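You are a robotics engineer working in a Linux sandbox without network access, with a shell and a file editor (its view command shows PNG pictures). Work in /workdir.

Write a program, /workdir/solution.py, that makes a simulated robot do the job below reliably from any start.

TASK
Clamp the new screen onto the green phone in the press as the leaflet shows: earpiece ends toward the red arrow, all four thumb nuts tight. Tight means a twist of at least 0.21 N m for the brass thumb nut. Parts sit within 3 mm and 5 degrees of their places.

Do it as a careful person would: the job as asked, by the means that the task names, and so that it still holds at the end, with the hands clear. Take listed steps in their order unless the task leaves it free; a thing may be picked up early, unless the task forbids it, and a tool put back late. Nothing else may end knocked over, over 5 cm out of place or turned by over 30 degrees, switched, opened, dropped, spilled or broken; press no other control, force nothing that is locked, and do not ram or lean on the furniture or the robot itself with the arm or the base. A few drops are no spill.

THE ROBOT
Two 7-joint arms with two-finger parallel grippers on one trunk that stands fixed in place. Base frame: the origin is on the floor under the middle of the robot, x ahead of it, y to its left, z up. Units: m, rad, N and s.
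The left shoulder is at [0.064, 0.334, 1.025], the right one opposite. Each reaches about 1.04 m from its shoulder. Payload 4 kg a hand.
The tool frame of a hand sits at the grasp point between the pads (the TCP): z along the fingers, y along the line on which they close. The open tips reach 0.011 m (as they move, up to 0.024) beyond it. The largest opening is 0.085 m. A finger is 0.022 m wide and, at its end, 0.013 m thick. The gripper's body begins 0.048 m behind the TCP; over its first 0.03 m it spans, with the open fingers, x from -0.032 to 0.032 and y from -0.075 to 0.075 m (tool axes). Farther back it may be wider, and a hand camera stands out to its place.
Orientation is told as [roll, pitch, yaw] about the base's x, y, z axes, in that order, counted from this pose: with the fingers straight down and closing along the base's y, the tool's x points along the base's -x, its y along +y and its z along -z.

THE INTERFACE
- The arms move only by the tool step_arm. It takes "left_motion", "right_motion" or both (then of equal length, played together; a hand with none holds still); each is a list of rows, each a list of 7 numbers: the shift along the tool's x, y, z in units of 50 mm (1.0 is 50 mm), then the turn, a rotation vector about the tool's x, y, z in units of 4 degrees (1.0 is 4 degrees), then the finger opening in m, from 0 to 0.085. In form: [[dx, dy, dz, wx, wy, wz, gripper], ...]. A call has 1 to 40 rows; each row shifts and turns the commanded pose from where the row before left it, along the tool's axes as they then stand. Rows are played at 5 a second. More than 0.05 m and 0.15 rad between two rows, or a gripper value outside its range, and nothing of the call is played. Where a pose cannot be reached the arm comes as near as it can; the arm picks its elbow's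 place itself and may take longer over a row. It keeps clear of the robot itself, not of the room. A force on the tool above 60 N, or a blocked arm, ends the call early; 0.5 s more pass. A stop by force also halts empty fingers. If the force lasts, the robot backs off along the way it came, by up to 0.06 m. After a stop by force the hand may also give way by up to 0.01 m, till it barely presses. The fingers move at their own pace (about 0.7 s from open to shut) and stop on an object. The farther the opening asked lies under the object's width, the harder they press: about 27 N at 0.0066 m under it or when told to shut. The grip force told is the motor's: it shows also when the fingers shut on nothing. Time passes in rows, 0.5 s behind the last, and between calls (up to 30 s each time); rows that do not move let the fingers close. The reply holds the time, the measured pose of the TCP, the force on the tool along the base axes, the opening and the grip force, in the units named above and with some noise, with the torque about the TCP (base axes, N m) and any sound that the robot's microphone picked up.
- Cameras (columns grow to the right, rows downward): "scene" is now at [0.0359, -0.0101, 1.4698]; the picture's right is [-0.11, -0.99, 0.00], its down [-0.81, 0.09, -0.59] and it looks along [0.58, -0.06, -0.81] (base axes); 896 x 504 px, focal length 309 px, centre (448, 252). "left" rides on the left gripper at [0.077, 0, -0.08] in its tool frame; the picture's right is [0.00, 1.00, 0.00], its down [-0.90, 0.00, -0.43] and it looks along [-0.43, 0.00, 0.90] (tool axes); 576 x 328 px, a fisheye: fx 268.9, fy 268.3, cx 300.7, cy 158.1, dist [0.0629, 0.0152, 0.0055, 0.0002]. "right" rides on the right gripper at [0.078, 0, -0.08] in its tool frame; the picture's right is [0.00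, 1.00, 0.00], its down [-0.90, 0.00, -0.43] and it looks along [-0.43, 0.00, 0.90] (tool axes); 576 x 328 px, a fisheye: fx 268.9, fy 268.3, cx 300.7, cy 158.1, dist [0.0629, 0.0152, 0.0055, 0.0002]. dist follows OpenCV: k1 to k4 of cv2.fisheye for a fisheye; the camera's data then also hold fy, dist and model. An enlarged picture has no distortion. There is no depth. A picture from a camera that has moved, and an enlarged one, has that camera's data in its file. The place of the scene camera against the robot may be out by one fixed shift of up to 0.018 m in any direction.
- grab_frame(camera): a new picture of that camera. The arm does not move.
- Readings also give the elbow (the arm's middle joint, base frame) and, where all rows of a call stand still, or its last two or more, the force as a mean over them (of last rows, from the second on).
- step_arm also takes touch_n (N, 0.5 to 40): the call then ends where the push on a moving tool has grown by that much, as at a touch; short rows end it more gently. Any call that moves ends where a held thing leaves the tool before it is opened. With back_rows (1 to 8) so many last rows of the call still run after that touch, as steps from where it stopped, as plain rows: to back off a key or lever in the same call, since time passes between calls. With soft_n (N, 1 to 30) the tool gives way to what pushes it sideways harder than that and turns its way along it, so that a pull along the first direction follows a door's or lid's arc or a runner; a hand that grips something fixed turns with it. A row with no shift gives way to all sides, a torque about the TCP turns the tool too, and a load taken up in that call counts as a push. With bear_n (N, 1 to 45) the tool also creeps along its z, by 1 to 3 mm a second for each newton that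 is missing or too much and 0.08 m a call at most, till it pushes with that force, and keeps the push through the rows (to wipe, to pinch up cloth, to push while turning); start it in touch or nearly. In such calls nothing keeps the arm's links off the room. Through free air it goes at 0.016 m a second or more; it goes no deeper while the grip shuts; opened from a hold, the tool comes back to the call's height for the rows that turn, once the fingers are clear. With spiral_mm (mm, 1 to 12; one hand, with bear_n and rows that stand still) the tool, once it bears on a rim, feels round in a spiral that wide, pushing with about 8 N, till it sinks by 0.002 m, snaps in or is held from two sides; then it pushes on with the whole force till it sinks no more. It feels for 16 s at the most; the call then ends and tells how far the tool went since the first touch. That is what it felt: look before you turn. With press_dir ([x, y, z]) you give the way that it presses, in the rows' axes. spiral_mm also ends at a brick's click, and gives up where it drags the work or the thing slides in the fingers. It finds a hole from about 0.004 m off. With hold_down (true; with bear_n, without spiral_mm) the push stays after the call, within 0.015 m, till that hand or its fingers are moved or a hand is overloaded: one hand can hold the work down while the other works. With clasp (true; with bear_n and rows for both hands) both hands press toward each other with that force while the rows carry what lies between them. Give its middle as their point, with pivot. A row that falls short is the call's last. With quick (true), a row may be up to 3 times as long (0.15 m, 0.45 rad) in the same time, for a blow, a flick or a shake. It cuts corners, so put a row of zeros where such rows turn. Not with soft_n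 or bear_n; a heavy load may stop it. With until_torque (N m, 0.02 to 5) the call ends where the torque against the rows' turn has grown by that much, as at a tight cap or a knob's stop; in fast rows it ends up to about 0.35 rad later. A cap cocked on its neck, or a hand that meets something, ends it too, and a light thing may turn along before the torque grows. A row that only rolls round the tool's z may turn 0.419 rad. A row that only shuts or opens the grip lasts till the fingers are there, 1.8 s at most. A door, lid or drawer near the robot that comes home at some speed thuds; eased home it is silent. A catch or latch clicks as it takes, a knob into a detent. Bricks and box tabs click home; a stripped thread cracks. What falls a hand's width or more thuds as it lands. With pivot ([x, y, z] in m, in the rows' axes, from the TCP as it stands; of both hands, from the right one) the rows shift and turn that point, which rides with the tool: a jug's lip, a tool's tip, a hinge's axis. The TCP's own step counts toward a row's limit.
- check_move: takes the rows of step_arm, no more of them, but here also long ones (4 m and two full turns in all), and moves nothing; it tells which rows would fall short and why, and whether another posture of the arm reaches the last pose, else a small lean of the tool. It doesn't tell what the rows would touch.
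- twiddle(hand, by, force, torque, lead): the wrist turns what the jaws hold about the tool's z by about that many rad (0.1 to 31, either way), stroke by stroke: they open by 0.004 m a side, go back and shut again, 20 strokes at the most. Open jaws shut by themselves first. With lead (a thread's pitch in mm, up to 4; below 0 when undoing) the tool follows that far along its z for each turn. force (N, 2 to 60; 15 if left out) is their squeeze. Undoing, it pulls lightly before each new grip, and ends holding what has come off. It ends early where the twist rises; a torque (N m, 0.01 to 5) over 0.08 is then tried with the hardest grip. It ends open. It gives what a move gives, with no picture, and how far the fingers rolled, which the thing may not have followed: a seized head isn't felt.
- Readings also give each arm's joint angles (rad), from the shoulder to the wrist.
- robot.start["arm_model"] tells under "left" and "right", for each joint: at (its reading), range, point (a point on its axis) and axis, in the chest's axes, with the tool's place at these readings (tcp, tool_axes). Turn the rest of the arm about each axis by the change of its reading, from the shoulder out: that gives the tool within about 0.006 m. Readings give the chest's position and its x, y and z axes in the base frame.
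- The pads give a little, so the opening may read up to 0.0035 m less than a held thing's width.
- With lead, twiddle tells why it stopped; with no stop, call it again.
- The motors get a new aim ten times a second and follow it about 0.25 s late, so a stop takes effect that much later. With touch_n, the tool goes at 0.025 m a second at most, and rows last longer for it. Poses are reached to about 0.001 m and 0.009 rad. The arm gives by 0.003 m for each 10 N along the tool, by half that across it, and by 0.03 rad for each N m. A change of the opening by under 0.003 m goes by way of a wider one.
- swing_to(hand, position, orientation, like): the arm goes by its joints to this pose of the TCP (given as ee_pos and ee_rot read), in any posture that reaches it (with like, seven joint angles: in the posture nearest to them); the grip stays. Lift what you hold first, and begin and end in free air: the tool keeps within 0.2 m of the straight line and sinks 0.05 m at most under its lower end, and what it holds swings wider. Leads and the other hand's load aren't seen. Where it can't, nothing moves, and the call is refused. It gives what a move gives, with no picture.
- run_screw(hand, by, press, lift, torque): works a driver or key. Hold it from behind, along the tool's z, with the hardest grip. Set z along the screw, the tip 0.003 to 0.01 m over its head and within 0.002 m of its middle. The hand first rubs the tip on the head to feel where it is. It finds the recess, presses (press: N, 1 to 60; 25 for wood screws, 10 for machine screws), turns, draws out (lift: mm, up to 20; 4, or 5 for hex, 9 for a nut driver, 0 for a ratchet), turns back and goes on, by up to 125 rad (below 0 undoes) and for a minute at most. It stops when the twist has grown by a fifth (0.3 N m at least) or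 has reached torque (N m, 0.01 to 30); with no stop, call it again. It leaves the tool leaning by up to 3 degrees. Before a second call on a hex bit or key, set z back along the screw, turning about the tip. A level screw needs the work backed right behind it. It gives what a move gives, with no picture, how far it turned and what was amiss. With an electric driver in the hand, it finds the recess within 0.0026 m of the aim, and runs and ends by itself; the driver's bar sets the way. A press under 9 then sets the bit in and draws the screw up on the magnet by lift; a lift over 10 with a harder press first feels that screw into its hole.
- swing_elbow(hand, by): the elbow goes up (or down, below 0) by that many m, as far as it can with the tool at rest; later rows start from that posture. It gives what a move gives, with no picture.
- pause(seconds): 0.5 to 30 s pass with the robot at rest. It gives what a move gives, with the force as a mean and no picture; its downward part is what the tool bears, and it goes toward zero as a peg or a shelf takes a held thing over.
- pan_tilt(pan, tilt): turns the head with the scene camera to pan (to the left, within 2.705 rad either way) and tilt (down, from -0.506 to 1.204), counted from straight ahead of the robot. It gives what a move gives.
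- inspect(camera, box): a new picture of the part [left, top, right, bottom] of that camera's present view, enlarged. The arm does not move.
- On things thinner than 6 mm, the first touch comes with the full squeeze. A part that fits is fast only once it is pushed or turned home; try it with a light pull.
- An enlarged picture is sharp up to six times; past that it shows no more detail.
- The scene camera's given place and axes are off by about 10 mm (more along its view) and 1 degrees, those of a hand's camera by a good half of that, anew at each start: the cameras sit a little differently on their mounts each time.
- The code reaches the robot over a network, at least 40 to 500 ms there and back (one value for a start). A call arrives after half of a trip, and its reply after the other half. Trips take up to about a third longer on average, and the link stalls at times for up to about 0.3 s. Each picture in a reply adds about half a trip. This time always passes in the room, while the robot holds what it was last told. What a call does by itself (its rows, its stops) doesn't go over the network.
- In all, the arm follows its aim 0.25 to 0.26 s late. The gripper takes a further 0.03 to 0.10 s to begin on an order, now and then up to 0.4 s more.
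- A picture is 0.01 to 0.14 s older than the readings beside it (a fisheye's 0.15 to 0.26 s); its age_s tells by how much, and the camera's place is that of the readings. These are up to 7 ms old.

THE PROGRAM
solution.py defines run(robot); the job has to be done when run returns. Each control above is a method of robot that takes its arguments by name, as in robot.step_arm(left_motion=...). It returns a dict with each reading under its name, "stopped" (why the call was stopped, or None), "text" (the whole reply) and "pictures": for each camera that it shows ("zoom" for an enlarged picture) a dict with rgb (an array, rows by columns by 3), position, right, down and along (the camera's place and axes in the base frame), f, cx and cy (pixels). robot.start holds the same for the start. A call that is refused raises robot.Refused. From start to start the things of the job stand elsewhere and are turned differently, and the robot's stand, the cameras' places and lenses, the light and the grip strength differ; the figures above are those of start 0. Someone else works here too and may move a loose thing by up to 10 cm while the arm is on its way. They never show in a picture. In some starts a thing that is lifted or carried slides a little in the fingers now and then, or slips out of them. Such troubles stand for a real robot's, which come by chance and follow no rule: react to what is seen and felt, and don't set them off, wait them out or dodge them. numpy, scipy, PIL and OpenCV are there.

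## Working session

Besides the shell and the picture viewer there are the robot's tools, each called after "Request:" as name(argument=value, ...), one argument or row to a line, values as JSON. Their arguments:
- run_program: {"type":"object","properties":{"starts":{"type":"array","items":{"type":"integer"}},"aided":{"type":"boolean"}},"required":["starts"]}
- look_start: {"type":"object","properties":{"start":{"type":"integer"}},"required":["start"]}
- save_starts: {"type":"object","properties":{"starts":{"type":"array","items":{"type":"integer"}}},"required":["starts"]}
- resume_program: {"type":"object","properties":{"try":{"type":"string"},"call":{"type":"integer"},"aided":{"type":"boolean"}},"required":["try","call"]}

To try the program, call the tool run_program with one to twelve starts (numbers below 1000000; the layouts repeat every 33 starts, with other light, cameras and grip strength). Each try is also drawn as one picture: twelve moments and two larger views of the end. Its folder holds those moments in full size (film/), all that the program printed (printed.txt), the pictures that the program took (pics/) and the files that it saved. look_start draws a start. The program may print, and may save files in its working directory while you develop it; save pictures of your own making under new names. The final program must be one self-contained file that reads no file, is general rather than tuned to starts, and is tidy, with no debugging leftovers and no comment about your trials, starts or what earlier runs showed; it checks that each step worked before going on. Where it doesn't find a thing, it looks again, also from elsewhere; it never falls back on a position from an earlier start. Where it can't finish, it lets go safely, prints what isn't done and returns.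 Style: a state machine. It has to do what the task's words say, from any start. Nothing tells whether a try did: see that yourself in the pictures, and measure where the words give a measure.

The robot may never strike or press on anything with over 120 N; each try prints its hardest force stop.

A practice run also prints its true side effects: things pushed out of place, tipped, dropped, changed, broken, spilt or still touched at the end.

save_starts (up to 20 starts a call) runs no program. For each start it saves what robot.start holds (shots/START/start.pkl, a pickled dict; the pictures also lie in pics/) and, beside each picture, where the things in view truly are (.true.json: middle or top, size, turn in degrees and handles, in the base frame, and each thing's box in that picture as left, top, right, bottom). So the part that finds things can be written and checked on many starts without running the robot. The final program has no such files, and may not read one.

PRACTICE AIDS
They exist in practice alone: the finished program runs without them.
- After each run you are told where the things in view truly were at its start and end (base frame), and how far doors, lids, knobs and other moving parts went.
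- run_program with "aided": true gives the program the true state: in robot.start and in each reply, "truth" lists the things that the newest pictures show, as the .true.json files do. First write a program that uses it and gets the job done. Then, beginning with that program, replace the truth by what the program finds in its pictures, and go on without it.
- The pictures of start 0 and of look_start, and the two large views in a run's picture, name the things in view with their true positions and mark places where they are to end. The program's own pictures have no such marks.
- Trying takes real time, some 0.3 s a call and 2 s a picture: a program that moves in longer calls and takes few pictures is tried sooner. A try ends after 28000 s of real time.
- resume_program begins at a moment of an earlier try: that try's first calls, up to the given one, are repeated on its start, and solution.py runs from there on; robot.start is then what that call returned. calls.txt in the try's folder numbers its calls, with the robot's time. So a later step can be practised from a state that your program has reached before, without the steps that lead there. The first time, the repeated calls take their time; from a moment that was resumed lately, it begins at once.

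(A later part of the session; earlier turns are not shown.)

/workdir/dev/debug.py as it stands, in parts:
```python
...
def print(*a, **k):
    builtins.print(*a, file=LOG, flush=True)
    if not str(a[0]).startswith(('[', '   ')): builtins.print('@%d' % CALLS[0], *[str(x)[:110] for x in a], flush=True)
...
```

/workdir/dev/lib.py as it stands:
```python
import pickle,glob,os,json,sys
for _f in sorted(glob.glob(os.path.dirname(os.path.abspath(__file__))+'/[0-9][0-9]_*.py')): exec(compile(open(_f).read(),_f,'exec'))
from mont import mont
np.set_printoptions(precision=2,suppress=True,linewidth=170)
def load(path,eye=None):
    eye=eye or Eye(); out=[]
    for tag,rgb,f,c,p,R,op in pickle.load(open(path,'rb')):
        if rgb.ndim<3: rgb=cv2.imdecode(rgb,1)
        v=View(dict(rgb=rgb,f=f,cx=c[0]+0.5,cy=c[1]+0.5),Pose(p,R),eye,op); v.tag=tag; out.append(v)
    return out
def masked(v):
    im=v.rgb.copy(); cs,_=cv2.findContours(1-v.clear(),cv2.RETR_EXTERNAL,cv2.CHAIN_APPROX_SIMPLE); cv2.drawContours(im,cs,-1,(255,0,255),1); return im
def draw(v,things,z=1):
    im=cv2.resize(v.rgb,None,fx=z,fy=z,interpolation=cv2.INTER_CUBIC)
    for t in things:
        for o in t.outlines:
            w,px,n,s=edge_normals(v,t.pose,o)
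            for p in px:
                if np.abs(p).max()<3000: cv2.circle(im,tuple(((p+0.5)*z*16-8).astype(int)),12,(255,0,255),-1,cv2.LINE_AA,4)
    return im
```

```bash
cd /workdir/dev; cat 70_job.py
```

```text
# ---------------------------------------------------------------- the job

BENCH_GUESS = 0.74          # only for aiming the first pictures; the true height is felt
TOUCH = 4.0                 # N
THREAD_LEAD = 1.25 * MM
SNUG, TIGHT = 0.10, 0.28    # N m: as each nut is run down, and in the crosswise round that follows
PLAY = {PAD: 2.0 * MM, PHONE: 2.0 * MM, SCREEN: 0.9 * MM, PLATE: 2.2 * MM, NUT: 1.5 * MM}   # off its seat, at most
PATIENCE = 14               # tries at one step of the leaflet
ELSEWHERE = [(0.0, 0.0), (0.07, 0.09), (-0.06, -0.03), (0.0, 0.17)]     # shifts of the overviews, in turn


class Setback(Exception):
    """A step did not work out."""


def require(condition, complaint):
    if not condition:
        raise Setback(complaint)


class Job:
    """The state machine. Each state is a method that does one step, checks it, and returns the next state.

    get_ready > measure_up > choose > approach > take > carry > lower > let_go > check > choose ...
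    A nut goes from lower by start_nut to turn_nut; a part that has no room for the fingers goes by slide.
    Any setback leads to recover > survey > choose; the end, good or bad, is finish.
    """

    def __init__(self, robot):
        self.robot = robot
        self.right, self.left = Arm(robot, "right"), Arm(robot, "left")
        self.arm = self.right
        self.bench = None
        self.part = self.grasp = None       # what is being worked on, and how
        self.in_hand = self.source = None   # a held part's pose in the tool frame, and where the tool took it
        self.tries = self.surveys = 0

    def run(self):
        state = self.get_ready
        while state:
            try:
                state = state()
            except (Setback, self.robot.Refused) as setback:
                print(f"{state.__name__}: {setback}")
                self.tries += 1
                state = self.recover if self.tries < PATIENCE else self.finish

    # ------------------------------------------------------------ moving

    def travel(self, goal, then=()):
        """Takes the working hand through the air to the goal, by the first way that is clear."""
        arm, bench = self.arm, self.bench
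        load = self.in_hand.to_outer(Thing(self.part.kind, Pose()).footprint()) if self.in_hand else np.zeros((0, 3))
        relief = Relief(bench, without=[self.part] if self.in_hand else [])
        middle = bench.press.pose.p + (-0.04, 0.28 * (arm is self.left), 0.17)
        high = [pose.shifted(0.05 * UP) for pose in (arm.aim, goal)]
        hubs = [Pose(middle, facing(pose.yaw + 180)) for pose in (arm.aim, goal)]
        for stops in ([], high, hubs[:1], hubs[1:], hubs, [high[0], *hubs, high[1]]):
            postures = [arm.chain.posture([stop], bench.wall) for stop in stops]
            postures.append(arm.chain.posture([goal, *then], bench.wall))
            if (all(posture is not None for posture in postures)
                    and way_is_clear(arm, [arm.joints, *postures], load, relief, bench.wall)):
                for stop, posture in zip([*stops, goal], postures):
                    require(arm.swing(stop, posture), f"stopped on the way: {arm.reply['stopped']}")
                return
        raise Setback("no clear way")

    def rise(self):
        """Lifts the fingers, and what they hold, straight up to where they travel. Tells whether they got there."""
        arm, level = self.arm, self.bench.level if self.bench else BENCH_GUESS
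        points = finger_points(arm.opening)
        if self.in_hand:
            points = np.vstack([points, self.in_hand.to_outer(Thing(self.part.kind, Pose()).hull())])
        lift = level + CRUISE - arm.aim.to_outer(points)[:, 2].min()
        return lift < 2 * MM or arm.move(arm.aim.shifted(lift * UP), pace=0.005, touch_n=15)

    def parking(self, arm):
        return Pose([0.34, 0.36 if arm is self.left else -0.28, 1.08], facing(180))

    def switch_to(self, arm):
        if arm is not self.arm:
            self.travel(self.parking(self.arm))
            self.arm = arm
        if arm is self.left and not arm.eye.known:
            self.learn_left_eye()

    def holding(self):
        return self.in_hand is not None and abs(self.arm.width + MM - self.part.kind.hold.width) < 4 * MM

    def unload(self):
        """Sets down what is still held, where it came from if it can get there, and lifts the hand clear."""
        arm = self.arm
        if self.holding() and self.rise():
            try:
                self.travel(self.source.shifted(CRUISE * UP), then=[self.source])
            except Setback as setback:
                print(f"putting the {self.part.kind.name} down where it is: {setback}")
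            arm.move(arm.aim.shifted(-0.15 * UP), pace=0.004, touch_n=TOUCH)
        if self.in_hand:
            arm.grip(self.part.kind.hold.width + 0.008)
            self.bench.loose.remove(self.part)
        self.in_hand = None
        self.rise()

    # ------------------------------------------------------------ looking

    def overview(self, x, y):
        R = facing(180, 12)
        goal = Pose(np.array([x, y, BENCH_GUESS + 0.43]) - R @ LENS.p, R)
        if self.right.eye.known:
            self.travel(goal)
        else:
            require(self.arm.swing(goal), "cannot get over the bench")
        return self.arm.enlarge([105, 0, 495, 170])

    def overviews(self):
        self.switch_to(self.right)
        self.arm.grip(0.004)
        x, y = self.bench.press.pose.p[:2] + ELSEWHERE[self.surveys % len(ELSEWHERE)]
        return [self.overview(min(x - 0.03, 0.63), y + side) for side in (0.26, 0.06, -0.14)]

    def views_of(self, fixture, distance, stances):
        views, centre = [], fixture.pose.to_outer([0, 0, fixture.kind.blocks[0, 4]])
        for stance in stances:
            if self.arm.swing(viewpoint(centre, distance, facing(*stance), -0.12)):
                views.append(self.arm.look(fixture.hull(5 * MM)))
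        require(views, f"cannot look at the {fixture.kind.name}")
        return views

    def learn_left_eye(self):
        """Finds how the left camera sits and shows colours, by the rack that the right one has measured."""
        rack = self.bench.rack
        require(rack, "the rack is not in sight")
        self.arm.grip(0.004)
        balance(self.overview(rack.pose.p[0] - 0.08, rack.pose.p[1] + 0.10), self.bench.level)
        rack.pin()
        views = self.views_of(rack, 0.30, [(270, -5, 0), (0, -5, 10), (320, -15, 0)])
        require(calibrate(rack, views), "the pictures of the rack disagree")
        self.arm.eye.known = True

    def sight(self, expected, others=()):
        """Looks closely at the part, and at the press if that is near. Returns where the tool truly is."""
        part, press = self.part, self.bench.press
        part.expect(expected, shift=0.005, lift=0.003, lean=0.05)
        near = np.linalg.norm((expected.p - press.pose.p)[:2]) < 0.08
        view = self.arm.look(np.vstack([part.hull(8 * MM), *[press.hull()] * int(near)]))
        locate(part, view, others)
        require(part.match > 0.55, f"the {part.kind.name} is not where it should be")
        if near:
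            seen = view.tool.inverse() @ part.pose
            press.covers = [part] if part.kind is not PLATE else []
            fit([press], [view], CLOSE_FIT[1:])
            press.covers = []
            view.slack *= press.match > 0.45
            part.pose = view.tool.nudged(view.slack) @ seen
        return view.tool.nudged(view.slack)

    def sight_load(self):
        """Sees how the part sits in the fingers. Returns where the tool truly is."""
        require(self.holding(), f"the {self.part.kind.name} has left the fingers")
        tips = Pose([0, 0, tip_reach(self.arm.width)])
        swung = [self.arm.aim @ tips @ Pose(R=turn("y", angle)) @ tips.inverse() @ self.in_hand for angle in (-10, 10)]
        tool = self.sight(self.arm.aim @ self.in_hand, swung)
        self.in_hand = tool.inverse() @ self.part.pose
        return tool

    # ------------------------------------------------------------ the states: finding things

    def get_ready(self):
        """Puts the left arm aside and finds the press."""
        require(self.left.swing(self.parking(self.left)), "cannot put the left arm aside")
        self.right.grip(0.004)
        view = self.overview(*np.add((0.50, -0.20), ELSEWHERE[self.tries % len(ELSEWHERE)]))
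        balance(view, BENCH_GUESS)
        _, pose = likely_places(PRESS, colour_classes([view], BENCH_GUESS), BENCH_GUESS, 1)[0]
        either_way = [fixture_in(view, PRESS, Pose(pose.p, pose.R @ turn("z", yaw))) for yaw in (0, 180)]
        press = max(either_way, key=lambda press: press.match)
        require(press.match > 0.55, "the press is not in sight")
        press.expect(Pose(press.pose.p, turn("z", press.pose.yaw)), lift=0.02)
        self.bench = Bench(press)
        return self.measure_up

    def measure_up(self):
        """Measures the press and the camera's mount together, feels the bench's height, and finds the parts."""
        arm, bench, press = self.arm, self.bench, self.bench.press
        wide = self.overviews()
        close = self.views_of(press, 0.23, [(340, 12, 0), (260, 5, 12), (100, 5, 12), (180, 20, 0)])
        require(calibrate(press, close), "the pictures of the press disagree")
        fit([press], close + wide, CLOSE_FIT[2:], loose_mount=True)
        bench.survey(wide)

        spots = Relief(bench).flat_spots(0.025, 0.025)
        spot = spots[np.linalg.norm(spots - press.pose.p, axis=1).argmin()]
        tool = Pose(spot + (tip_reach(arm.width) + 0.004) * UP, facing(180))
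        self.travel(tool.shifted(0.05 * UP))
        felt = []
        for _ in range(3):
            arm.move(tool.shifted(0.003 * UP), touch_n=TOUCH)
            require(not arm.move(tool.shifted(-0.012 * UP), pace=0.002, touch_n=3), "nothing is under the fingers")
            felt.append(arm.measured.p[2] - tip_reach(arm.width) - spot[2])
        self.rise()
        require(abs(np.mean(felt)) < 0.004, "the bench is not where it looked to be")
        press.expect(press.pose.shifted(np.mean(felt) * UP), lift=0.0001)
        fit([press], close + wide, CLOSE_FIT[2:], loose_mount=True)
        press.pin()
        arm.eye.known = True
        bench.rack = None
        bench.survey(wide)
        return self.choose

    def survey(self):
        """Finds the loose parts anew."""
        views = self.overviews()
        self.bench.survey(views)
        return self.choose

    def choose(self):
        """Decides what to move next, and how."""
        bench, arms = self.bench, [self.right, self.left]
        self.tries += 1
        if self.tries > PATIENCE:
            return self.finish
        if len(bench.stack) == len(LEAFLET_ORDER):
            self.part = next((part for part in bench.stack if part.kind is NUT and part.twist < TIGHT), None)
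            return self.revisit if self.part else self.finish

        kind, seat = LEAFLET_ORDER[len(bench.stack)], bench.seat()
        parts = sorted((part for part in bench.loose if part.kind is kind),
                       key=lambda part: (len(bench.in_the_way(part)), np.linalg.norm(part.pose.p - seat.p)))
        if not parts:
            self.surveys += 1
            raise Setback(f"the {kind.name} is not in sight")
        self.part = parts[0]
        off = self.part.offset_from(seat)
        if not self.part.inspected and np.linalg.norm(off[:2]) < 6 * MM and abs(off[5]) < 0.1:
            return self.revisit

        seats = [(Pose(seat.p, seat.R @ turn("z", yaw)), 0) for yaw in np.arange(0, 360, kind.alike or 90)]
        blocking = bench.in_the_way(parts[0])
        tasks = [(part, spare_places(part, bench) + ([] if blocking else seats)) for part in blocking or parts]
        for plan, worst in ((plan_grasp, 4), (plan_making_room, 2), (plan_grasp, 20), (plan_making_room, 20)):
            for self.part, goals in tasks:
                self.grasp = plan(arms, self.part, goals, bench, worst)
                if self.grasp:
                    return self.approach
        self.surveys += 1
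        raise Setback(f"no way to take the {self.part.kind.name}")

    # ------------------------------------------------------------ the states: moving a part

    def approach(self):
        """Brings the fingers over the part, and makes sure of where it lies."""
        part, bench, planned = self.part, self.bench, self.grasp
        self.switch_to(planned.arm)
        self.arm.grip(planned.opening)
        self.travel(planned.hover(part.pose, bench.level), then=[planned.at(part.pose)])
        believed = part.pose
        self.sight(believed)
        if np.linalg.norm(part.pose.p - believed.p) > 0.006:
            return self.choose
        if planned.slides:
            return self.slide
        self.grasp = plan_grasp([self.arm], part, [(planned.goal, 0)], bench)
        if not self.grasp:
            return self.choose
        if np.linalg.norm(spin_between(self.grasp.at(part.pose).R, self.arm.aim.R)) > 0.5:
            self.travel(self.grasp.hover(part.pose, bench.level), then=[self.grasp.at(part.pose)])
        return self.take

    def take(self):
        """Grips the part and lifts it."""
        arm, part = self.arm, self.part
        self.source, across = self.grasp.at(part.pose), part.pose.R[:, 2]
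        arm.opening = self.grasp.opening
        self.bench.margin += 1
        require(arm.move(self.grasp.hover(part.pose, self.bench.level), rest=0), f"stopped over the {part.kind.name}")
        arm.move(self.source.shifted(0.014 * across), self.source, pace=0.005, touch_n=TOUCH)
        require((arm.aim.p - self.source.p) @ across < 2 * MM, f"the fingers met something by the {part.kind.name}")
        arm.grip(part.kind.hold.width - 0.009)
        self.in_hand = self.grasp.tool.inverse()
        require(self.holding(), f"the {part.kind.name} is not between the fingers")
        require(self.rise(), f"the {part.kind.name} did not come up")
        self.sight_load()
        self.bench.margin = 1
        return self.carry

    def carry(self):
        """Takes the part over its goal."""
        goal, level = self.grasp.goal, self.bench.level
        tool = goal @ self.in_hand.inverse()
        self.travel(tool.shifted((level + CRUISE - goal.p[2]) * UP), then=onward(self.part.kind, tool, goal, level))
        return self.lower

    def lower(self):
        """Lines the part up by sight just over its goal, lowers it till it touches, and looks whether it is in."""
        arm, part, goal = self.arm, self.part, self.grasp.goal
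        relief = Relief(self.bench, without=[part])
        rim = relief.under(Thing(part.kind, goal).footprint(margin=0.004, spacing=0.002)).max()
        poised = (rim + 0.003 - goal.p[2]) * UP
        seating = np.linalg.norm(goal.p - self.bench.seat().p) < MM
        lowered, drift = False, np.zeros(6)
        for attempt in range(12):
            tool = self.sight_load()
            off, wanted = goal.step_to(part.pose), goal @ self.in_hand.inverse()
            aside = np.linalg.norm(off[:2]) + 0.5 * part.kind.half[0] * abs(off[5])
            propped = max(relief.depth(wanted.to_outer(finger_points(arm.width))), 0)
            require(propped < 6 * MM, f"the {part.kind.name} sits badly in the fingers")
            slack = (0.06 * attempt if seating else 3) * MM
            if lowered and off[2] < propped + 2.5 * MM and aside < PLAY[part.kind] + slack:
                return self.start_nut if seating and part.kind is NUT else self.let_go
            if not lowered:
                drift = 0.7 * tool.step_to(arm.aim)
            wanted = wanted.nudged(drift)
            lowered = (not lowered and aside < 0.7 * MM + slack and np.linalg.norm(off[3:5]) < 0.02
                       and (off[2] < poised[2] + 2 * MM or not seating))
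            if lowered:
                arm.move(wanted.shifted(-0.003 * UP), pace=0.003, touch_n=3)
            else:
                raised = arm.aim.shifted(max(poised[2] - off[2], 0) * UP)
                level = wanted.shifted(max(poised[2], off[2]) * UP)
                arm.move(*[raised, level] * int(abs(off[2] - poised[2]) > 2 * MM), wanted.shifted(poised),
                         pace=0.005, touch_n=8)
        raise Setback(f"the {part.kind.name} will not go in")

    def let_go(self):
        """Opens the fingers and lifts them clear."""
        self.arm.grip(self.part.kind.hold.width + 0.007)
        self.in_hand, self.part.pose = None, self.grasp.goal
        require(self.rise(), "the fingers are caught")
        return self.check

    def slide(self):
        """Draws the part along under the finger tips."""
        arm, part = self.arm, self.part
        start, shift = self.grasp.at(part.pose), (self.grasp.goal.p - part.pose.p) * (1, 1, 0)
        arm.opening = self.grasp.opening
        require(arm.move(self.grasp.hover(part.pose, self.bench.level), rest=3), f"stopped over the {part.kind.name}")
        touched = not arm.move(start.shifted(0.008 * UP), start.shifted(-0.005 * UP), pace=0.004, touch_n=2)
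        require(touched and arm.aim.p[2] < start.p[2] + 4 * MM, f"the fingers missed the {part.kind.name}")
        arm.bear(*[arm.aim] * 3, arm.aim.shifted(shift), force=4)
        require(self.rise(), "the fingers are caught")
        part.pose = part.pose.shifted(shift)
        return self.check

    def revisit(self):
        """Brings the right hand over a part that is in the press already."""
        self.switch_to(self.right)
        self.arm.grip(self.part.kind.hold.width + 0.014)
        height = self.bench.level + CRUISE + 0.012 + tip_reach(self.arm.opening)
        self.travel(Pose([*self.part.pose.p[:2], height], facing(180)))
        return self.turn_nut if self.part.kind is NUT else self.check

    def check(self):
        """Sees where the part has come to lie. One that is nearly in its seat is nudged home."""
        bench, part, seat = self.bench, self.part, self.bench.seat()
        self.sight(part.pose)
        part.inspected = True
        off = part.offset_from(seat)
        aside, askew = np.linalg.norm(off[:2]), abs(off[5])
        if part.kind is not LEAFLET_ORDER[len(bench.stack)] or part.kind is NUT or aside > 5 * MM or askew > 0.06:
            return self.choose
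        high, tilted = (1.1 * MM, 0.016) if part.kind is SCREEN else (2 * MM, 0.025)
        if aside < PLAY[part.kind] + 0.3 * MM and abs(off[2]) < high and np.linalg.norm(off[3:5]) < tilted:
            part.pose = Pose([*part.pose.p[:2], seat.p[2]], turn("z", part.pose.yaw))
            return self.advance()
        self.tries += 1
        home = -unit(off[:3] * (1, 1, 0)) * (aside + 1.5 * MM)
        self.grasp = part.kind is SCREEN and self.tries < PATIENCE and plan_slide([self.arm], part, home, bench)
        return self.slide if self.grasp else self.choose

    def advance(self):
        if self.part in self.bench.loose:
            self.bench.loose.remove(self.part)
            self.bench.stack.append(self.part)
        self.tries = 0
        return self.choose

    # ------------------------------------------------------------ the states: the nuts

    def start_nut(self):
        """Gives the nut half a turn while pressing on it, and tries with a light pull whether the thread has it."""
        arm, stud = self.arm, self.grasp.goal
        arm.bear(*half_turn(arm.aim, stud.p), force=4)
        if arm.move(arm.aim.shifted(0.008 * UP), pace=0.002, touch_n=9):
            self.tries += 1
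            require(self.tries < PATIENCE, "the nut does not take on its thread")
            return self.carry if self.rise() else self.recover
        require(self.holding(), "the nut has left the fingers")
        arm.grip(NUT.hold.width + 0.014)
        self.in_hand, self.part.pose = None, stud.shifted(-2 * MM * UP)
        return self.turn_nut

    def turn_nut(self):
        """Turns the nut until it is seen down on the plate and has taken the twist that is due."""
        arm, nut, press = self.arm, self.part, self.bench.press.pose
        due = TIGHT if nut in self.bench.stack else SNUG
        stud = press.to_outer([*STUDS[np.linalg.norm(STUDS - press.to_inner(nut.pose.p)[:2], axis=1).argmin()], NUT_SEAT])
        nut.inspected = True
        for _ in range(7):
            tool = self.sight(Pose([*stud[:2], nut.pose.p[2]]))
            require(np.linalg.norm((nut.pose.p - stud)[:2]) < 2.5 * MM and nut.pose.tilt < 6, "the nut is not on its stud")
            to_go = np.clip(nut.pose.p[2] - stud[2], 0, STUD_TOP - NUT_SEAT)
            if to_go < 2 * MM and nut.twist >= due:
                require(self.rise(), "the fingers are caught")
                return self.advance()
            centred = Pose(stud + (to_go + 4 * MM + tip_reach(NUT.hold.width)) * UP, facing(arm.aim.yaw + 180))
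            centred = centred.shifted(0.7 * (arm.aim.p - tool.p))
            above = centred.shifted(max(arm.aim.p[2] - centred.p[2], 0) * UP)
            require(arm.move(above, centred, pace=0.005, touch_n=8), "the fingers met something by the nut")
            nut.twist = arm.twiddle(min(31, 4 + 2 * np.pi * to_go / THREAD_LEAD), THREAD_LEAD, due)
            nut.pose = Pose(stud + max(to_go + arm.aim.p[2] - centred.p[2], 0) * UP)
        raise Setback("the nut will not go tight")

    # ------------------------------------------------------------ the states: setbacks and the end

    def recover(self):
        """Gets the hand empty and clear, to look at everything afresh."""
        self.unload()
        return self.survey if self.right.eye.known else self.get_ready

    def finish(self):
        """Takes the hand away and says what is left undone."""
        try:
            self.unload()
            if self.right.eye.known:
                self.travel(self.parking(self.arm))
        except (Setback, self.robot.Refused) as setback:
            print(f"finish: {setback}")
        stack = self.bench.stack if self.bench else []
        undone = [f"a {kind.name} is not in place" for kind in LEAFLET_ORDER[len(stack):]]
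        undone += ["a nut is not tight" for part in stack if part.kind is NUT and part.twist < TIGHT]
        print("Not done: " + ", ".join(undone) if undone else "Done: the press is loaded and its four nuts are tight.")


def run(robot):
    Job(robot).run()
```

```bash
cd /workdir/dev; cat debug.py off.py resume.py ed.py L _stop.py; ls ../runs | tail -30
```

```text
# ---------------------------------------------------------------- debugging layer
import pickle, sys, time, base64, zlib
np.set_printoptions(precision=2, suppress=True, linewidth=200)
VIEWS, JOB, CALLS = [], [None], [0]
NAMES = {PAD: 'pad', PHONE: 'green phone', SCREEN: 'new screen', PLATE: 'plate', NUT: 'nut'}
DEG = np.array([1e3] * 3 + [57.3] * 3)
TRUTH = [[]]
import builtins
LOG = open('log.txt', 'w')
def print(*a, **k):
    builtins.print(*a, file=LOG, flush=True)
    if not str(a[0]).startswith(('[', '   ')): builtins.print('@%d' % CALLS[0], *[str(x)[:110] for x in a], flush=True)
def note(*a): print('   ', *a)
class Spy:
    def __init__(s, robot): s.robot, s.start, s.Refused = robot, robot.start, robot.Refused; s.t = 0
    def __getattr__(s, name):
        f = getattr(s.robot, name)
        def call(**k):
            CALLS[0] += 1
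            r = f(**k)
            if r.get('truth'): TRUTH[0] = r['truth']
            s.t = r.get('time_s', s.t)
            if r.get('stopped') and 'as was asked' not in str(r['stopped']): note('STOP', name, r['stopped'])
            for line in r.get('text', '').splitlines():
                if 'sound' in line.lower() or 'heard' in line.lower(): note('SOUND', line[:200])
            return r
        return call
def describe(g):
    if not g: return 'NONE'
    y, p, r = Rotation.from_matrix(g.tool.R @ DOWNWARD).as_euler('ZYX', degrees=True)
    tip = g.tool.to_outer([0, 0, tip_reach(g.opening - 0.007)]) * 1e3
    return 'SLIDE ' * g.slides + '%s c%.1f y%.0f p%.0f r%.1f x%.0f z%.1f o%.0f goal %s' % (g.arm.name[0], g.cost, y, p, r, tip[0], tip[2], g.opening * 1e3, g.goal.p * 1e3)
def versus(part):
    things = TRUTH[0]['things'] if isinstance(TRUTH[0], dict) else TRUTH[0]
    c = part.pose.to_outer([0, 0, part.kind.height / 2])
    same = [t for t in things if NAMES[part.kind] in t['name']]
    s = 'm%.2f %s tilt %.1f' % (part.match, c * 1e3, part.pose.tilt)
    if same:
        t = min(same, key=lambda u: np.linalg.norm(c - u['centre']))
        s += ' | true %s tilt %s yaw %s' % (np.array(t['centre']) * 1e3, t['tilt'], t['yaw'])
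    return s
def save_views():
    pickle.dump(VIEWS, open('views.pkl', 'wb'))
def snapshot(job):
    def thing(t): return t and (t.kind.name, t.pose.p, t.pose.R, t.twist, t.inspected)
    b = job.bench
    return dict(press=thing(b.press), rack=thing(b.rack), loose=[thing(t) for t in b.loose], stack=[thing(t) for t in b.stack], wall=b.wall,
                clutter=zlib.compress(b.clutter.astype(np.float16).tobytes()), arm=job.arm.name,
                eyes={a.name: (a.eye.mount.p, a.eye.mount.R, a.eye.gain, a.eye.known) for a in (job.left, job.right)},
                arms={a.name: (a.aim.p, a.aim.R, a.opening) for a in (job.left, job.right)})
def restore(job, s):
    kinds = {k.name: k for k in (PRESS, RACK, PAD, PHONE, SCREEN, PLATE, NUT)}
    def thing(t):
        if not t: return None
        o = Thing(kinds[t[0]], Pose(t[1], t[2]))
        if len(t) > 3: o.twist, o.inspected = t[3:]
        return o
    b = job.bench = Bench(thing(s['press'])); b.press.pin(); b.rack = thing(s['rack']); b.wall = s['wall']
    b.loose, b.stack = [thing(t) for t in s['loose']], [thing(t) for t in s['stack']]
    b.clutter = np.frombuffer(zlib.decompress(s['clutter']), np.float16).reshape(FINE.shape).astype(float)
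    for a in (job.left, job.right):
        e = s['eyes'][a.name]; a.eye.mount, a.eye.gain, a.eye.known = Pose(e[0], e[1]), e[2], e[3]
        p, R, a.opening = s['arms'][a.name]; a.aim = Pose(p, R)
    job.arm = getattr(job, s['arm'])
SNAPS = {}
def watch(name, after):
    plain = getattr(Job, name)
    def state(self, *a, **k):
        if name == 'choose':
            SNAPS[CALLS[0]] = snapshot(self); pickle.dump(SNAPS, open('snaps.pkl', 'wb'))
        try: return plain(self, *a, **k)
        finally:
            try: print('[%d %.0fs] %s' % (CALLS[0], self.robot.t, name), after(self), flush=True)
            except Exception as e: print('[%d] %s (%r)' % (CALLS[0], name, e))
    state.__name__ = name
    setattr(Job, name, state)
_enlarge = Arm.enlarge
def enlarge(self, box):
    v = _enlarge(self, box); j = JOB[0]
    VIEWS.append(('%d %s' % (CALLS[0], j.part.kind.name if j.part else ''), cv2.imencode('.png', v.rgb)[1], v.f, v.centre, v.tool.p, v.tool.R, v.opening))
    return v
Arm.enlarge = enlarge
watch('measure_up', lambda j: '%s yaw %.2f mount %s loose %s' % (j.bench.press.pose.p * 1e3, j.bench.press.pose.yaw, LENS.step_to(j.right.eye.mount) * DEG, ''.join(t.kind.name[:2] for t in j.bench.loose)))
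watch('learn_left_eye', lambda j: 'mount %s %s' % (LENS.step_to(j.left.eye.mount) * DEG, j.bench.rack.matches))
watch('survey', lambda j: [t.kind.name for t in j.bench.loose])
watch('choose', lambda j: j.part and j.part.kind.name + ' ' + describe(j.grasp))
watch('approach', lambda j: versus(j.part) + ' ' + describe(j.grasp))
watch('take', lambda j: 'width %.1f force %.0f' % (j.arm.width * 1e3, j.arm.reading('finger_force')))
watch('sight_load', lambda j: 'm%.2f/%.2f off %s slip %s' % (j.part.match, j.bench.press.match, j.grasp.goal.step_to(j.part.pose) * DEG, j.grasp.tool.step_to(j.in_hand.inverse()) * DEG))
watch('slide', lambda j: '')
watch('start_nut', lambda j: 'caught' if j.in_hand is None else 'NOT CAUGHT')
_check = Job.check
def check(self):
    seat = self.bench.seat(); _sight = self.sight
    def sight(*a):
        try: return _sight(*a)
        finally: print('[%d] check off %s %s' % (CALLS[0], self.part.offset_from(seat) * DEG, versus(self.part)))
    self.sight = sight
    try: return _check(self)
    finally: del self.sight
Job.check = check
_twiddle = Arm.twiddle
def twiddle(self, by, lead, torque):
    j = JOB[0]; before = versus(j.part) + ' press m%.2f' % j.bench.press.match
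    t = _twiddle(self, by, lead, torque)
    print('[%d %.0fs] twiddle %.1f tq %.2f -> %.2f rolled %s | %s' % (CALLS[0], j.robot.t, by, torque, t, self.reply.get('fingers rolled'), before), flush=True)
    return t
Arm.twiddle = twiddle
watch('turn_nut', lambda j: versus(j.part))
_travel = Job.travel
def travel(self, goal, then=()):
    try: return _travel(self, goal, then)
    except Setback:
        pickle.dump((snapshot(self), self.arm.joints, goal.p, goal.R, [(t.p, t.R) for t in then]), open('noway%d.pkl' % CALLS[0], 'wb')); raise
Job.travel = travel
def make_job(robot):
    resumed = 'RESUME' in globals()
    if resumed:
        start, snap, CALLS[0] = pickle.loads(zlib.decompress(base64.b64decode(RESUME)))
        robot.start = {**start, **{k: v for k, v in robot.start.items() if k != 'pictures'}}
    else:
        s = {k: v for k, v in robot.start.items() if k != 'truth'}
        s['pictures'] = {n: {**p, 'rgb': np.zeros((*p['rgb'].shape[:2], 0))} for n, p in s['pictures'].items()}
        pickle.dump(s, open('start.pkl', 'wb'))
    job = JOB[0] = Job(Spy(robot))
    if resumed:
        restore(job, snap)
        def get_ready(): return job.choose
        job.get_ready = get_ready
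    return job
def run(robot):
    job = make_job(robot)
    if 'STOP_AT' in globals():
        plain = job.choose
        def choose(): return plain() if len(job.bench.stack) < STOP_AT else job.finish
        job.choose = choose
    try:
        if 'experiment' in globals(): experiment(job)
        else: job.run()
    finally: save_views()
"""offline replay helpers"""
from lib import *
import zlib
_src=open('/workdir/dev/debug.py').read()
def _grab(name):
    i=_src.index('def '+name+'('); j=i+1
    lines=_src[i:].split('\n'); out=[lines[0]]
    for l in lines[1:]:
        if l and not l.startswith(' '): break
        out.append(l)
    exec('\n'.join(out),globals())
for n in ('restore','describe'): _grab(n)
DEG = np.array([1e3] * 3 + [57.3] * 3)
class Fake:
    Refused=RuntimeError
    def __init__(s,start): s.start=start
def job_at(run,call=None,orig=None):
    d='/workdir/runs/'+run
    snaps=pickle.load(open(d+'/snaps.pkl','rb'))
    start=pickle.load(open(('/workdir/runs/'+orig if orig else d)+'/start.pkl','rb'))
    j=Job(Fake(start)); restore(j,snaps[call or min(snaps)])
    for a in (j.left,j.right):
        a.reply=dict(a.reply); q=a.chain.posture([a.aim])
        if q is not None: a.reply[a.name+'_joint angles']=q
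    return j
def views_of(run,j):
    return load('/workdir/runs/'+run+'/views.pkl',j.right.eye)
def relief_im(b,z=1.3):
    r=Relief(b); h=np.clip((r.heights-b.level)/0.05,-0.2,1)
    im=cv2.applyColorMap(((h+0.2)/1.2*255).astype(np.uint8),cv2.COLORMAP_JET)[::-1,::-1,::-1]
    return np.ascontiguousarray(im)
def noway(run,call):
    snap,q,p,R,then=pickle.load(open('/workdir/runs/%s/noway%d.pkl'%(run,call),'rb'))
    j=job_at(run); restore(j,snap); j.arm.reply=dict(j.arm.reply); j.arm.reply[j.arm.name+'_joint angles']=q
    return j,Pose(p,R),[Pose(*t) for t in then]
"""usage: resume.py RUNDIR CALL  -> writes dev/_resume.py"""
import sys,pickle,zlib,base64
d,c=sys.argv[1],int(sys.argv[2])
snaps=pickle.load(open(d+'/snaps.pkl','rb')); print(list(snaps))
import os
start=pickle.load(open(d+'/start.pkl' if os.path.exists(d+'/start.pkl') else sys.argv[3]+'/start.pkl','rb'))
open('/workdir/dev/_resume.py','w').write('\nRESUME=%r\n'%base64.b64encode(zlib.compress(pickle.dumps((start,snaps[c],c)))))
def sub(f,a,b):
    f='/workdir/dev/'+f; s=open(f).read(); assert s.count(a)==1,(f,a,s.count(a)); open(f,'w').write(s.replace(a,b))
#!/bin/sh
awk -F'[][ ]' -v a=$2 -v b=$3 '/^\[/{c=$2} c>=a && c<=b' /workdir/runs/$1/log.txt | sed 's/  */ /g; s/\[ /[/g; s/ \]/]/g' | cut -c1-${4:-170}
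STOP_AT=5
008_start17
008_start18
008_start8
009_start14
010_start14
011_start14
012_start14
013_start14
014_start14
015_start14
016_start14
017_start14
018_start14
019_start14
020_start2
020_start4
021_start0
021_start13
021_start18
021_start2
022_start0
022_start1
022_start10
022_start11
022_start18
022_start3
022_start5
022_start6
022_start7
022_start8
```

```bash
cd /workdir/dev; for s in 6 11; do echo == $s; grep -v sight_load ../runs/022_start$s/log.txt | sed 's/  */ /g; s/\[ /[/g; s/ \]/]/g' | cut -c1-190 | head -90; done; ls ../runs/022_start6 ../runs/022_start6/film
```

```text
== 6
[27 98s] measure_up [579.72 -215.21 739.78] yaw 0.05 mount [-3.49 2.22 0.46 -0.25 0.02 -0.27] loose papaphscplnunununu
[27 98s] choose pad r c0.2 y0 p-6 r0.0 x-8 z0.9 o66 goal [579.72 -215.21 751.78]
[30 120s] approach m1.00 [567.54 -188.64 754.31] tilt 0.3 | true [568. -189. 754.] tilt 0 yaw -168.0 r c0.4 y0 p0 r0.0 x-16 z-0.2 o66 goal [579.72 -215.21 751.78]
[35 131s] take width 58.7 force 25
[44] check off [-1.17 0.56 0.17 -0.3 0.27 -0.05] m0.96 [578.57 -214.64 754.45] tilt 0.4 | true [579. -214. 754.] tilt 0 yaw -90.0
[44 150s] choose phone r c0.0 y180 p0 r0.0 x0 z1.5 o66 goal [579.72 -215.21 756.78]
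[47 158s] approach m0.99 [492.36 -380.83 744.09] tilt 0.1 | true [493. -381. 744.] tilt 0 yaw -51.0 r c0.0 y180 p0 r0.0 x0 z1.5 o66 goal [579.72 -215.21 756.78]
[52 170s] take width 58.9 force 24
[61] check off [-0.48 0.45 0.01 0.17 0.04 -0.01] m1.00 [579.24 -214.77 761.29] tilt 0.2 | true [579. -214. 761.] tilt 0 yaw -90.0
[61 187s] choose screen SLIDE r c0.0 y90 p-12 r0.0 x0 z5.2 o25 goal [725.52 -73.46 744.97]
[64 220s] approach m0.98 [732.97 -122.88 746.63] tilt 9.7 | true [733. -122. 747.] tilt 10 yaw -172.0 SLIDE r c0.0 y90 p-12 r0.0 x0 z5.2 o25 goal [725.52 -73.46 744.97]
[68 235s] slide 
[69] check off [148.85 122.55 -18.22 -6.22 7.43 -81.91] m0.43 [728.34 -92.21 747.14] tilt 8.9 | true [730. -113. 747.] tilt 10 yaw -172.0
check: the screen is not where it should be
[76 255s] survey ['screen', 'pad', 'plate', 'nut', 'nut', 'nut', 'nut']
[76 255s] choose screen SLIDE r c0.0 y90 p-12 r0.0 x0 z5.2 o25 goal [723.48 -63.99 744.66]
[79 296s] approach m1.00 [729.92 -113.05 746.63] tilt 10.1 | true [730. -113. 747.] tilt 10 yaw -172.0 SLIDE r c0.0 y90 p-12 r0.0 x0 z5.2 o25 goal [723.48 -63.99 744.66]
[83 311s] slide 
[84] check off [146.85 131.97 -19.1 -6.62 7.39 -82.46] m0.44 [726.35 -82.78 746.26] tilt 9.1 | true [728. -103. 748.] tilt 11 yaw -172.0
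check: the screen is not where it should be
[91 331s] survey ['screen', 'pad', 'plate', 'nut', 'nut', 'nut', 'nut']
[91 331s] choose screen SLIDE r c0.0 y90 p-12 r0.0 x0 z5.2 o25 goal [723.7 -73.19 745.94]
[94 367s] approach m1.00 [727.58 -103.18 747.79] tilt 10.6 | true [728. -103. 748.] tilt 11 yaw -172.0 SLIDE r c0.0 y90 p-12 r0.0 x0 z5.2 o25 goal [723.7 -73.19 745.94]
[98 381s] slide 
[99] check off [153.78 121.67 -28.13 -6.09 6.11 -82.08] m0.57 [733.24 -93.07 737.23] tilt 7.9 | true [727. -96. 748.] tilt 13 yaw -173.0
[99 381s] choose screen NONE
choose: no way to take the screen
[106 407s] survey ['screen', 'pad', 'plate', 'nut', 'nut', 'nut', 'nut']
[106 407s] choose screen SLIDE r c0.0 y90 p-12 r0.0 x0 z5.2 o25 goal [724.35 -81.12 746.75]
[109 438s] approach m1.00 [727.16 -95.61 748.3] tilt 13.5 | true [727. -96. 748.] tilt 13 yaw -173.0 SLIDE r c0.0 y90 p-12 r0.0 x0 z5.2 o25 goal [724.35 -81.12 746.75]
[113 451s] slide 
[114] check off [146.92 123.37 -16.76 -11.11 9.75 -82.37] m0.99 [726.54 -91.34 748.58] tilt 13.5 | true [727. -91. 748.] tilt 13 yaw -173.0
[114 451s] choose screen SLIDE r c0.0 y90 p-12 r0.0 x0 z5.2 o25 goal [724.27 -76.51 747.02]
[117 468s] approach m1.00 [726.63 -91.46 747.68] tilt 13.5 | true [727. -91. 748.] tilt 13 yaw -173.0 SLIDE r c0.0 y90 p-12 r0.0 x0 z5.2 o25 goal [724.27 -76.51 747.02]
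[121 481s] slide 
[122] check off [146.96 126.2 -15.94 -10.95 9.59 -82.8] m1.00 [726.57 -88.52 749.39] tilt 13.3 | true [727. -88. 747.] tilt 13 yaw -173.0
[122 481s] choose screen SLIDE r c0.0 y90 p-12 r0.0 x0 z5.2 o25 goal [724.41 -73.67 747.84]
[125 501s] approach m1.00 [726.18 -88.26 747.94] tilt 13.3 | true [727. -88. 747.] tilt 13 yaw -173.0 SLIDE r c0.0 y90 p-12 r0.0 x0 z5.2 o25 goal [724.41 -73.67 747.84]
[129 514s] slide 
[130] check off [146.31 127.21 -17.23 -10.85 9.6 -83.06] m1.00 [725.91 -87.5 748.11] tilt 13.2 | true [727. -87. 747.] tilt 13 yaw -173.0
[130 514s] choose screen SLIDE r c0.0 y90 p-12 r0.0 x0 z5.2 o25 goal [723.83 -72.64 746.55]
[133 530s] approach m1.00 [726.45 -87.24 746.78] tilt 13.2 | true [727. -87. 747.] tilt 13 yaw -173.0 SLIDE r c0.0 y90 p-12 r0.0 x0 z5.2 o25 goal [723.83 -72.64 746.55]
[137 543s] slide 
[138] check off [146.33 128.62 -16.63 -10.83 9.56 -83.51] m1.00 [725.94 -86.1 748.71] tilt 13.2 | true [727. -86. 747.] tilt 13 yaw -174.0
[138 543s] choose screen SLIDE r c0.0 y90 p-12 r0.0 x0 z5.2 o25 goal [723.97 -71.22 747.15]
[141 563s] approach m1.00 [726.21 -86.46 746.57] tilt 13.2 | true [727. -86. 747.] tilt 13 yaw -174.0 SLIDE r c0.0 y90 p-12 r0.0 x0 z5.2 o25 goal [723.97 -71.22 747.15]
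[145 575s] slide 
[146] check off [147.11 130. -16.21 -10.64 9.73 -83.71] m1.00 [726.72 -84.72 749.12] tilt 13.2 | true [727. -85. 747.] tilt 13 yaw -174.0
[146 575s] choose screen SLIDE r c0.0 y90 p-12 r0.0 x0 z5.2 o25 goal [724.81 -69.84 747.57]
[149 601s] approach m1.00 [726.35 -84.76 747.03] tilt 13.1 | true [727. -85. 747.] tilt 13 yaw -174.0 SLIDE r c0.0 y90 p-12 r0.0 x0 z5.2 o25 goal [724.81 -69.84 747.57]
[153 614s] slide 
[154] check off [146.76 130.8 -16.98 -10.58 9.53 -83.97] m0.99 [726.36 -83.92 748.36] tilt 13.0 | true [727. -83. 747.] tilt 13 yaw -174.0
[154 614s] choose screen SLIDE r c0.0 y90 p-12 r0.0 x0 z5.2 o25 goal [724.52 -69.03 746.8]
[157 634s] approach m1.00 [726.1 -83.58 747.45] tilt 13.0 | true [727. -83. 747.] tilt 13 yaw -174.0 SLIDE r c0.0 y90 p-12 r0.0 x0 z5.2 o25 goal [724.52 -69.03 746.8]
[161 647s] slide 
[162] check off [147.21 131.99 -15.93 -10.5 9.54 -84.1] m1.00 [726.81 -82.73 749.41] tilt 12.9 | true [727. -82. 747.] tilt 13 yaw -175.0
[162 647s] choose screen SLIDE r c0.0 y90 p-12 r0.0 x0 z5.2 o25 goal [724.52 -69.03 746.8]
Not done: a screen is not in place, a pad is not in place, a plate is not in place, a nut is not in place, a nut is not in place, a nut is not in place, a nut is not in place
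== 11
[27 95s] measure_up [530.23 -164.85 740.09] yaw 0.11 mount [1.05 0.8 4.03 -0.19 -0.24 0.64] loose papaphscplnunununu
[27 95s] choose pad r c0.1 y0 p0 r0.0 x0 z-0.2 o66 goal [530.23 -164.85 752.09]
[30 118s] approach m1.00 [454.3 11.45 751.07] tilt 6.3 | true [454. 11. 750.] tilt 6 yaw -166.0 r c0.1 y0 p0 r0.0 x0 z-0.2 o66 goal [530.23 -164.85 752.09]
[35 128s] take width 59.3 force 16
[44] check off [-0.65 -0.28 0.49 -0.09 -0.28 -0.02] m0.92 [529.57 -165.13 755.08] tilt 0.3 | true [529. -165. 754.] tilt 0 yaw -90.0
[44 146s] choose phone r c0.3 y0 p6 r0.0 x0 z2.6 o66 goal [530.23 -164.85 757.09]
[48 165s] approach m1.00 [578.78 164.51 745.22] tilt 0.1 | true [579. 165. 744.] tilt 0 yaw 90.0 r c0.3 y180 p-6 r0.0 x0 z2.6 o66 goal [530.23 -164.85 757.09]
[53 174s] take width 58.8 force 16
[64] check off [-0.2 0.41 -0.12 0.08 -0.06 0.11] m1.00 [530.02 -164.45 761.47] tilt 0.1 | true [530. -164. 761.] tilt 0 yaw -90.0
[64 197s] choose screen NONE
choose: no way to take the screen
[65 215s] survey ['pad', 'screen', 'plate', 'nut', 'nut', 'nut', 'nut']
survey: no clear way
[67 218s] survey ['pad', 'screen', 'plate', 'nut', 'nut', 'nut', 'nut']
survey: no clear way
[68 220s] survey ['pad', 'screen', 'plate', 'nut', 'nut', 'nut', 'nut']
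survey: no clear way
[69 221s] survey ['pad', 'screen', 'plate', 'nut', 'nut', 'nut', 'nut']
survey: no clear way
[70 222s] survey ['pad', 'screen', 'plate', 'nut', 'nut', 'nut', 'nut']
survey: no clear way
[71 224s] survey ['pad', 'screen', 'plate', 'nut', 'nut', 'nut', 'nut']
survey: no clear way
[72 225s] survey ['pad', 'screen', 'plate', 'nut', 'nut', 'nut', 'nut']
survey: no clear way
[73 226s] survey ['pad', 'screen', 'plate', 'nut', 'nut', 'nut', 'nut']
survey: no clear way
[74 228s] survey ['pad', 'screen', 'plate', 'nut', 'nut', 'nut', 'nut']
survey: no clear way
[75 229s] survey ['pad', 'screen', 'plate', 'nut', 'nut', 'nut', 'nut']
survey: no clear way
[76 230s] survey ['pad', 'screen', 'plate', 'nut', 'nut', 'nut', 'nut']
survey: no clear way
[77 232s] survey ['pad', 'screen', 'plate', 'nut', 'nut', 'nut', 'nut']
survey: no clear way
Not done: a screen is not in place, a pad is not in place, a plate is not in place, a nut is not in place, a nut is not in place, a nut is not in place, a nut is not in place
../runs/022_start6:
calls.txt
film
film.png
log.txt
pics
printed.txt
snaps.pkl
solution.py
start.pkl
views.pkl

../runs/022_start6/film:
00_0s.png
01_23s.png
02_56s.png
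03_90s.png
04_131s.png
05_158s.png
06_222s.png
07_287s.png
08_378s.png
09_451s.png
10_561s.png
11_658s.png
```

View /workdir/runs/022_start6/film.png

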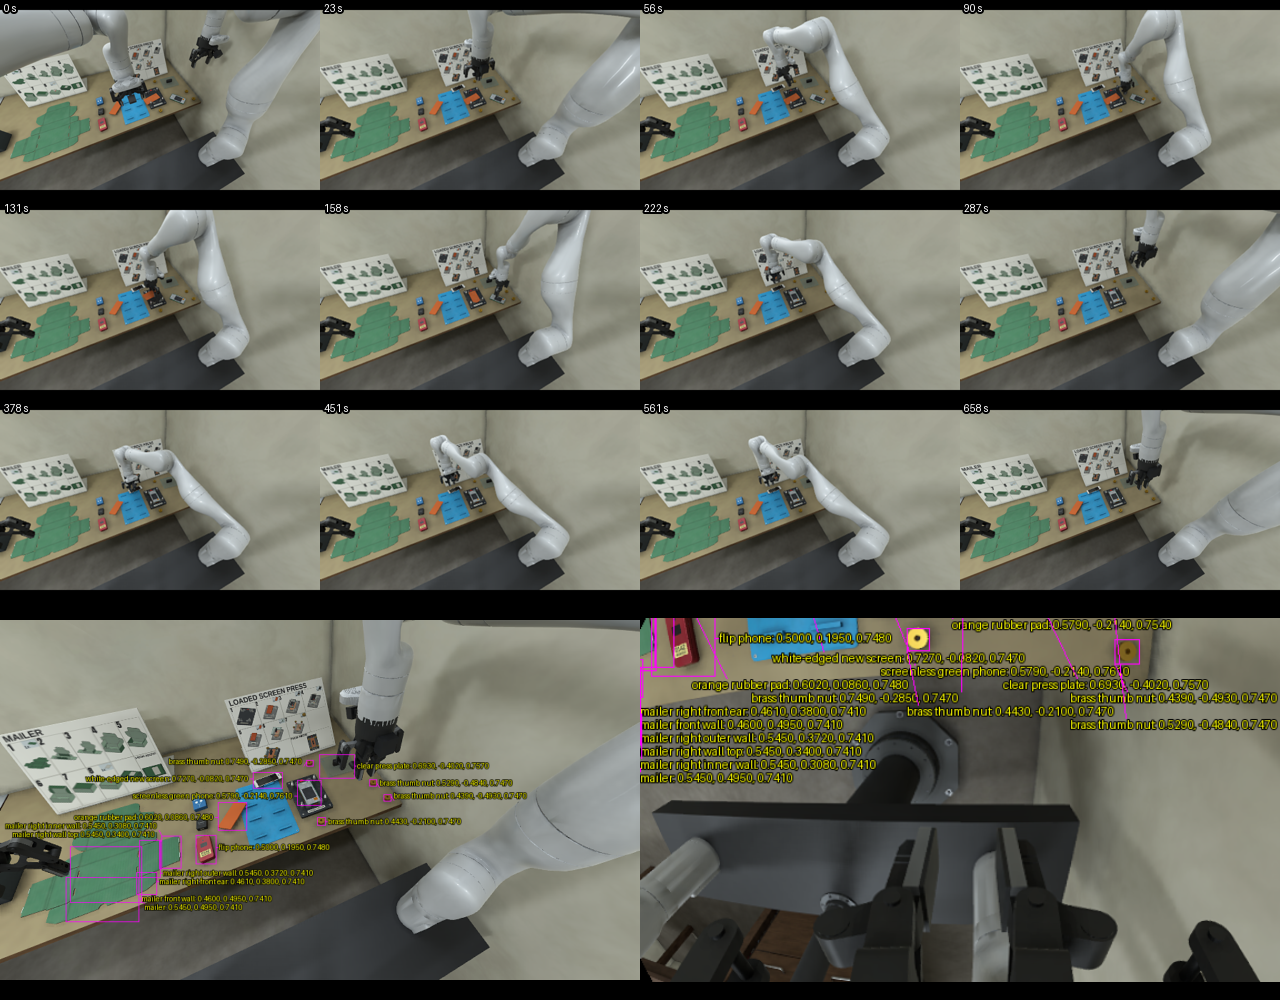

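```bash
cd /workdir/dev; cat lib.py mont.py; ls ../shots | tr '\n' ' '; python3 - <<'E'
import json,glob
for s in range(20):
    fs=glob.glob(f'/workdir/shots/{s}/pics/*scene*.true.json')
    if not fs: print(s,'none'); continue
    t=json.load(open(fs[0]))
    th=t['things'] if isinstance(t,dict) else t
    print(s, '; '.join('%s t%s z%.0f'%(x['name'][:14],x.get('tilt'),x['centre'][2]*1e3) for x in th if any(k in x['name'] for k in('pad','phone','screen','plate','nut')) and (x.get('tilt') or 0)>1))
E
```

```text
import pickle,glob,os,json,sys
for _f in sorted(glob.glob(os.path.dirname(os.path.abspath(__file__))+'/[0-9][0-9]_*.py')): exec(compile(open(_f).read(),_f,'exec'))
from mont import mont
np.set_printoptions(precision=2,suppress=True,linewidth=170)
def load(path,eye=None):
    eye=eye or Eye(); out=[]
    for tag,rgb,f,c,p,R,op in pickle.load(open(path,'rb')):
        if rgb.ndim<3: rgb=cv2.imdecode(rgb,1)
        v=View(dict(rgb=rgb,f=f,cx=c[0]+0.5,cy=c[1]+0.5),Pose(p,R),eye,op); v.tag=tag; out.append(v)
    return out
def masked(v):
    im=v.rgb.copy(); cs,_=cv2.findContours(1-v.clear(),cv2.RETR_EXTERNAL,cv2.CHAIN_APPROX_SIMPLE); cv2.drawContours(im,cs,-1,(255,0,255),1); return im
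def draw(v,things,z=1):
    im=cv2.resize(v.rgb,None,fx=z,fy=z,interpolation=cv2.INTER_CUBIC)
    for t in things:
        for o in t.outlines:
            w,px,n,s=edge_normals(v,t.pose,o)
            for p in px:
                if np.abs(p).max()<3000: cv2.circle(im,tuple(((p+0.5)*z*16-8).astype(int)),12,(255,0,255),-1,cv2.LINE_AA,4)
    return im
import sys
from PIL import Image, ImageDraw
def mont(ims,out,cols=3,size=None,labels=None):
    ims=[Image.open(i) if isinstance(i,str) else Image.fromarray(i) for i in ims]
    if size: ims=[i.resize((size,int(i.size[1]*size/i.size[0])),Image.LANCZOS) for i in ims]
    w=max(i.size[0] for i in ims); h=max(i.size[1] for i in ims)
    W=Image.new('RGB',(w*min(cols,len(ims)),h*((len(ims)+cols-1)//cols)))
    for k,i in enumerate(ims):
        i=i.convert('RGB')
        if labels: ImageDraw.Draw(i).text((4,4),str(labels[k]),fill=(255,0,255))
        W.paste(i,((k%cols)*w,(k//cols)*h))
    W.save(out)
0 1 10 11 12 13 14 15 16 17 18 19 2 3 4 5 6 7 8 9 0 screenless gre t10 z755; white-edged ne t14 z748; orange rubber  t16 z750
1 screenless gre t9 z753; white-edged ne t2 z743
2 orange rubber  t8 z752; screenless gre t14 z753; orange rubber  t6 z748
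3 orange rubber  t8 z752; white-edged ne t6 z748; orange rubber  t6 z751
4 orange rubber  t2 z744; screenless gre t6 z754; orange rubber  t12 z751
5 orange rubber  t2 z745; orange rubber  t2 z744
6 white-edged ne t10 z747; orange rubber  t11 z748
7 orange rubber  t7 z750; white-edged ne t7 z748; orange rubber  t2 z745
8 orange rubber  t13 z749; screenless gre t7 z752; white-edged ne t13 z752; orange rubber  t15 z750
9 orange rubber  t9 z748; screenless gre t10 z754; white-edged ne t8 z752; orange rubber  t2 z745
10 orange rubber  t18 z751; white-edged ne t6 z747; orange rubber  t2 z744
11 orange rubber  t6 z750; white-edged ne t19 z750; orange rubber  t13 z752
12 screenless gre t8 z751; orange rubber  t10 z752
13 orange rubber  t10 z750; white-edged ne t11 z752; orange rubber  t2 z744
14 orange rubber  t7 z753; screenless gre t11 z752; white-edged ne t2 z753; orange rubber  t12 z753
15 orange rubber  t7 z750; screenless gre t14 z752; white-edged ne t11 z751
16 orange rubber  t6 z748; screenless gre t10 z755; white-edged ne t9 z751; orange rubber  t9 z750
17 orange rubber  t6 z749; white-edged ne t8 z748
18 white-edged ne t14 z751; orange rubber  t5 z745
19 orange rubber  t5 z748; screenless gre t14 z755; orange rubber  t5 z753
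```

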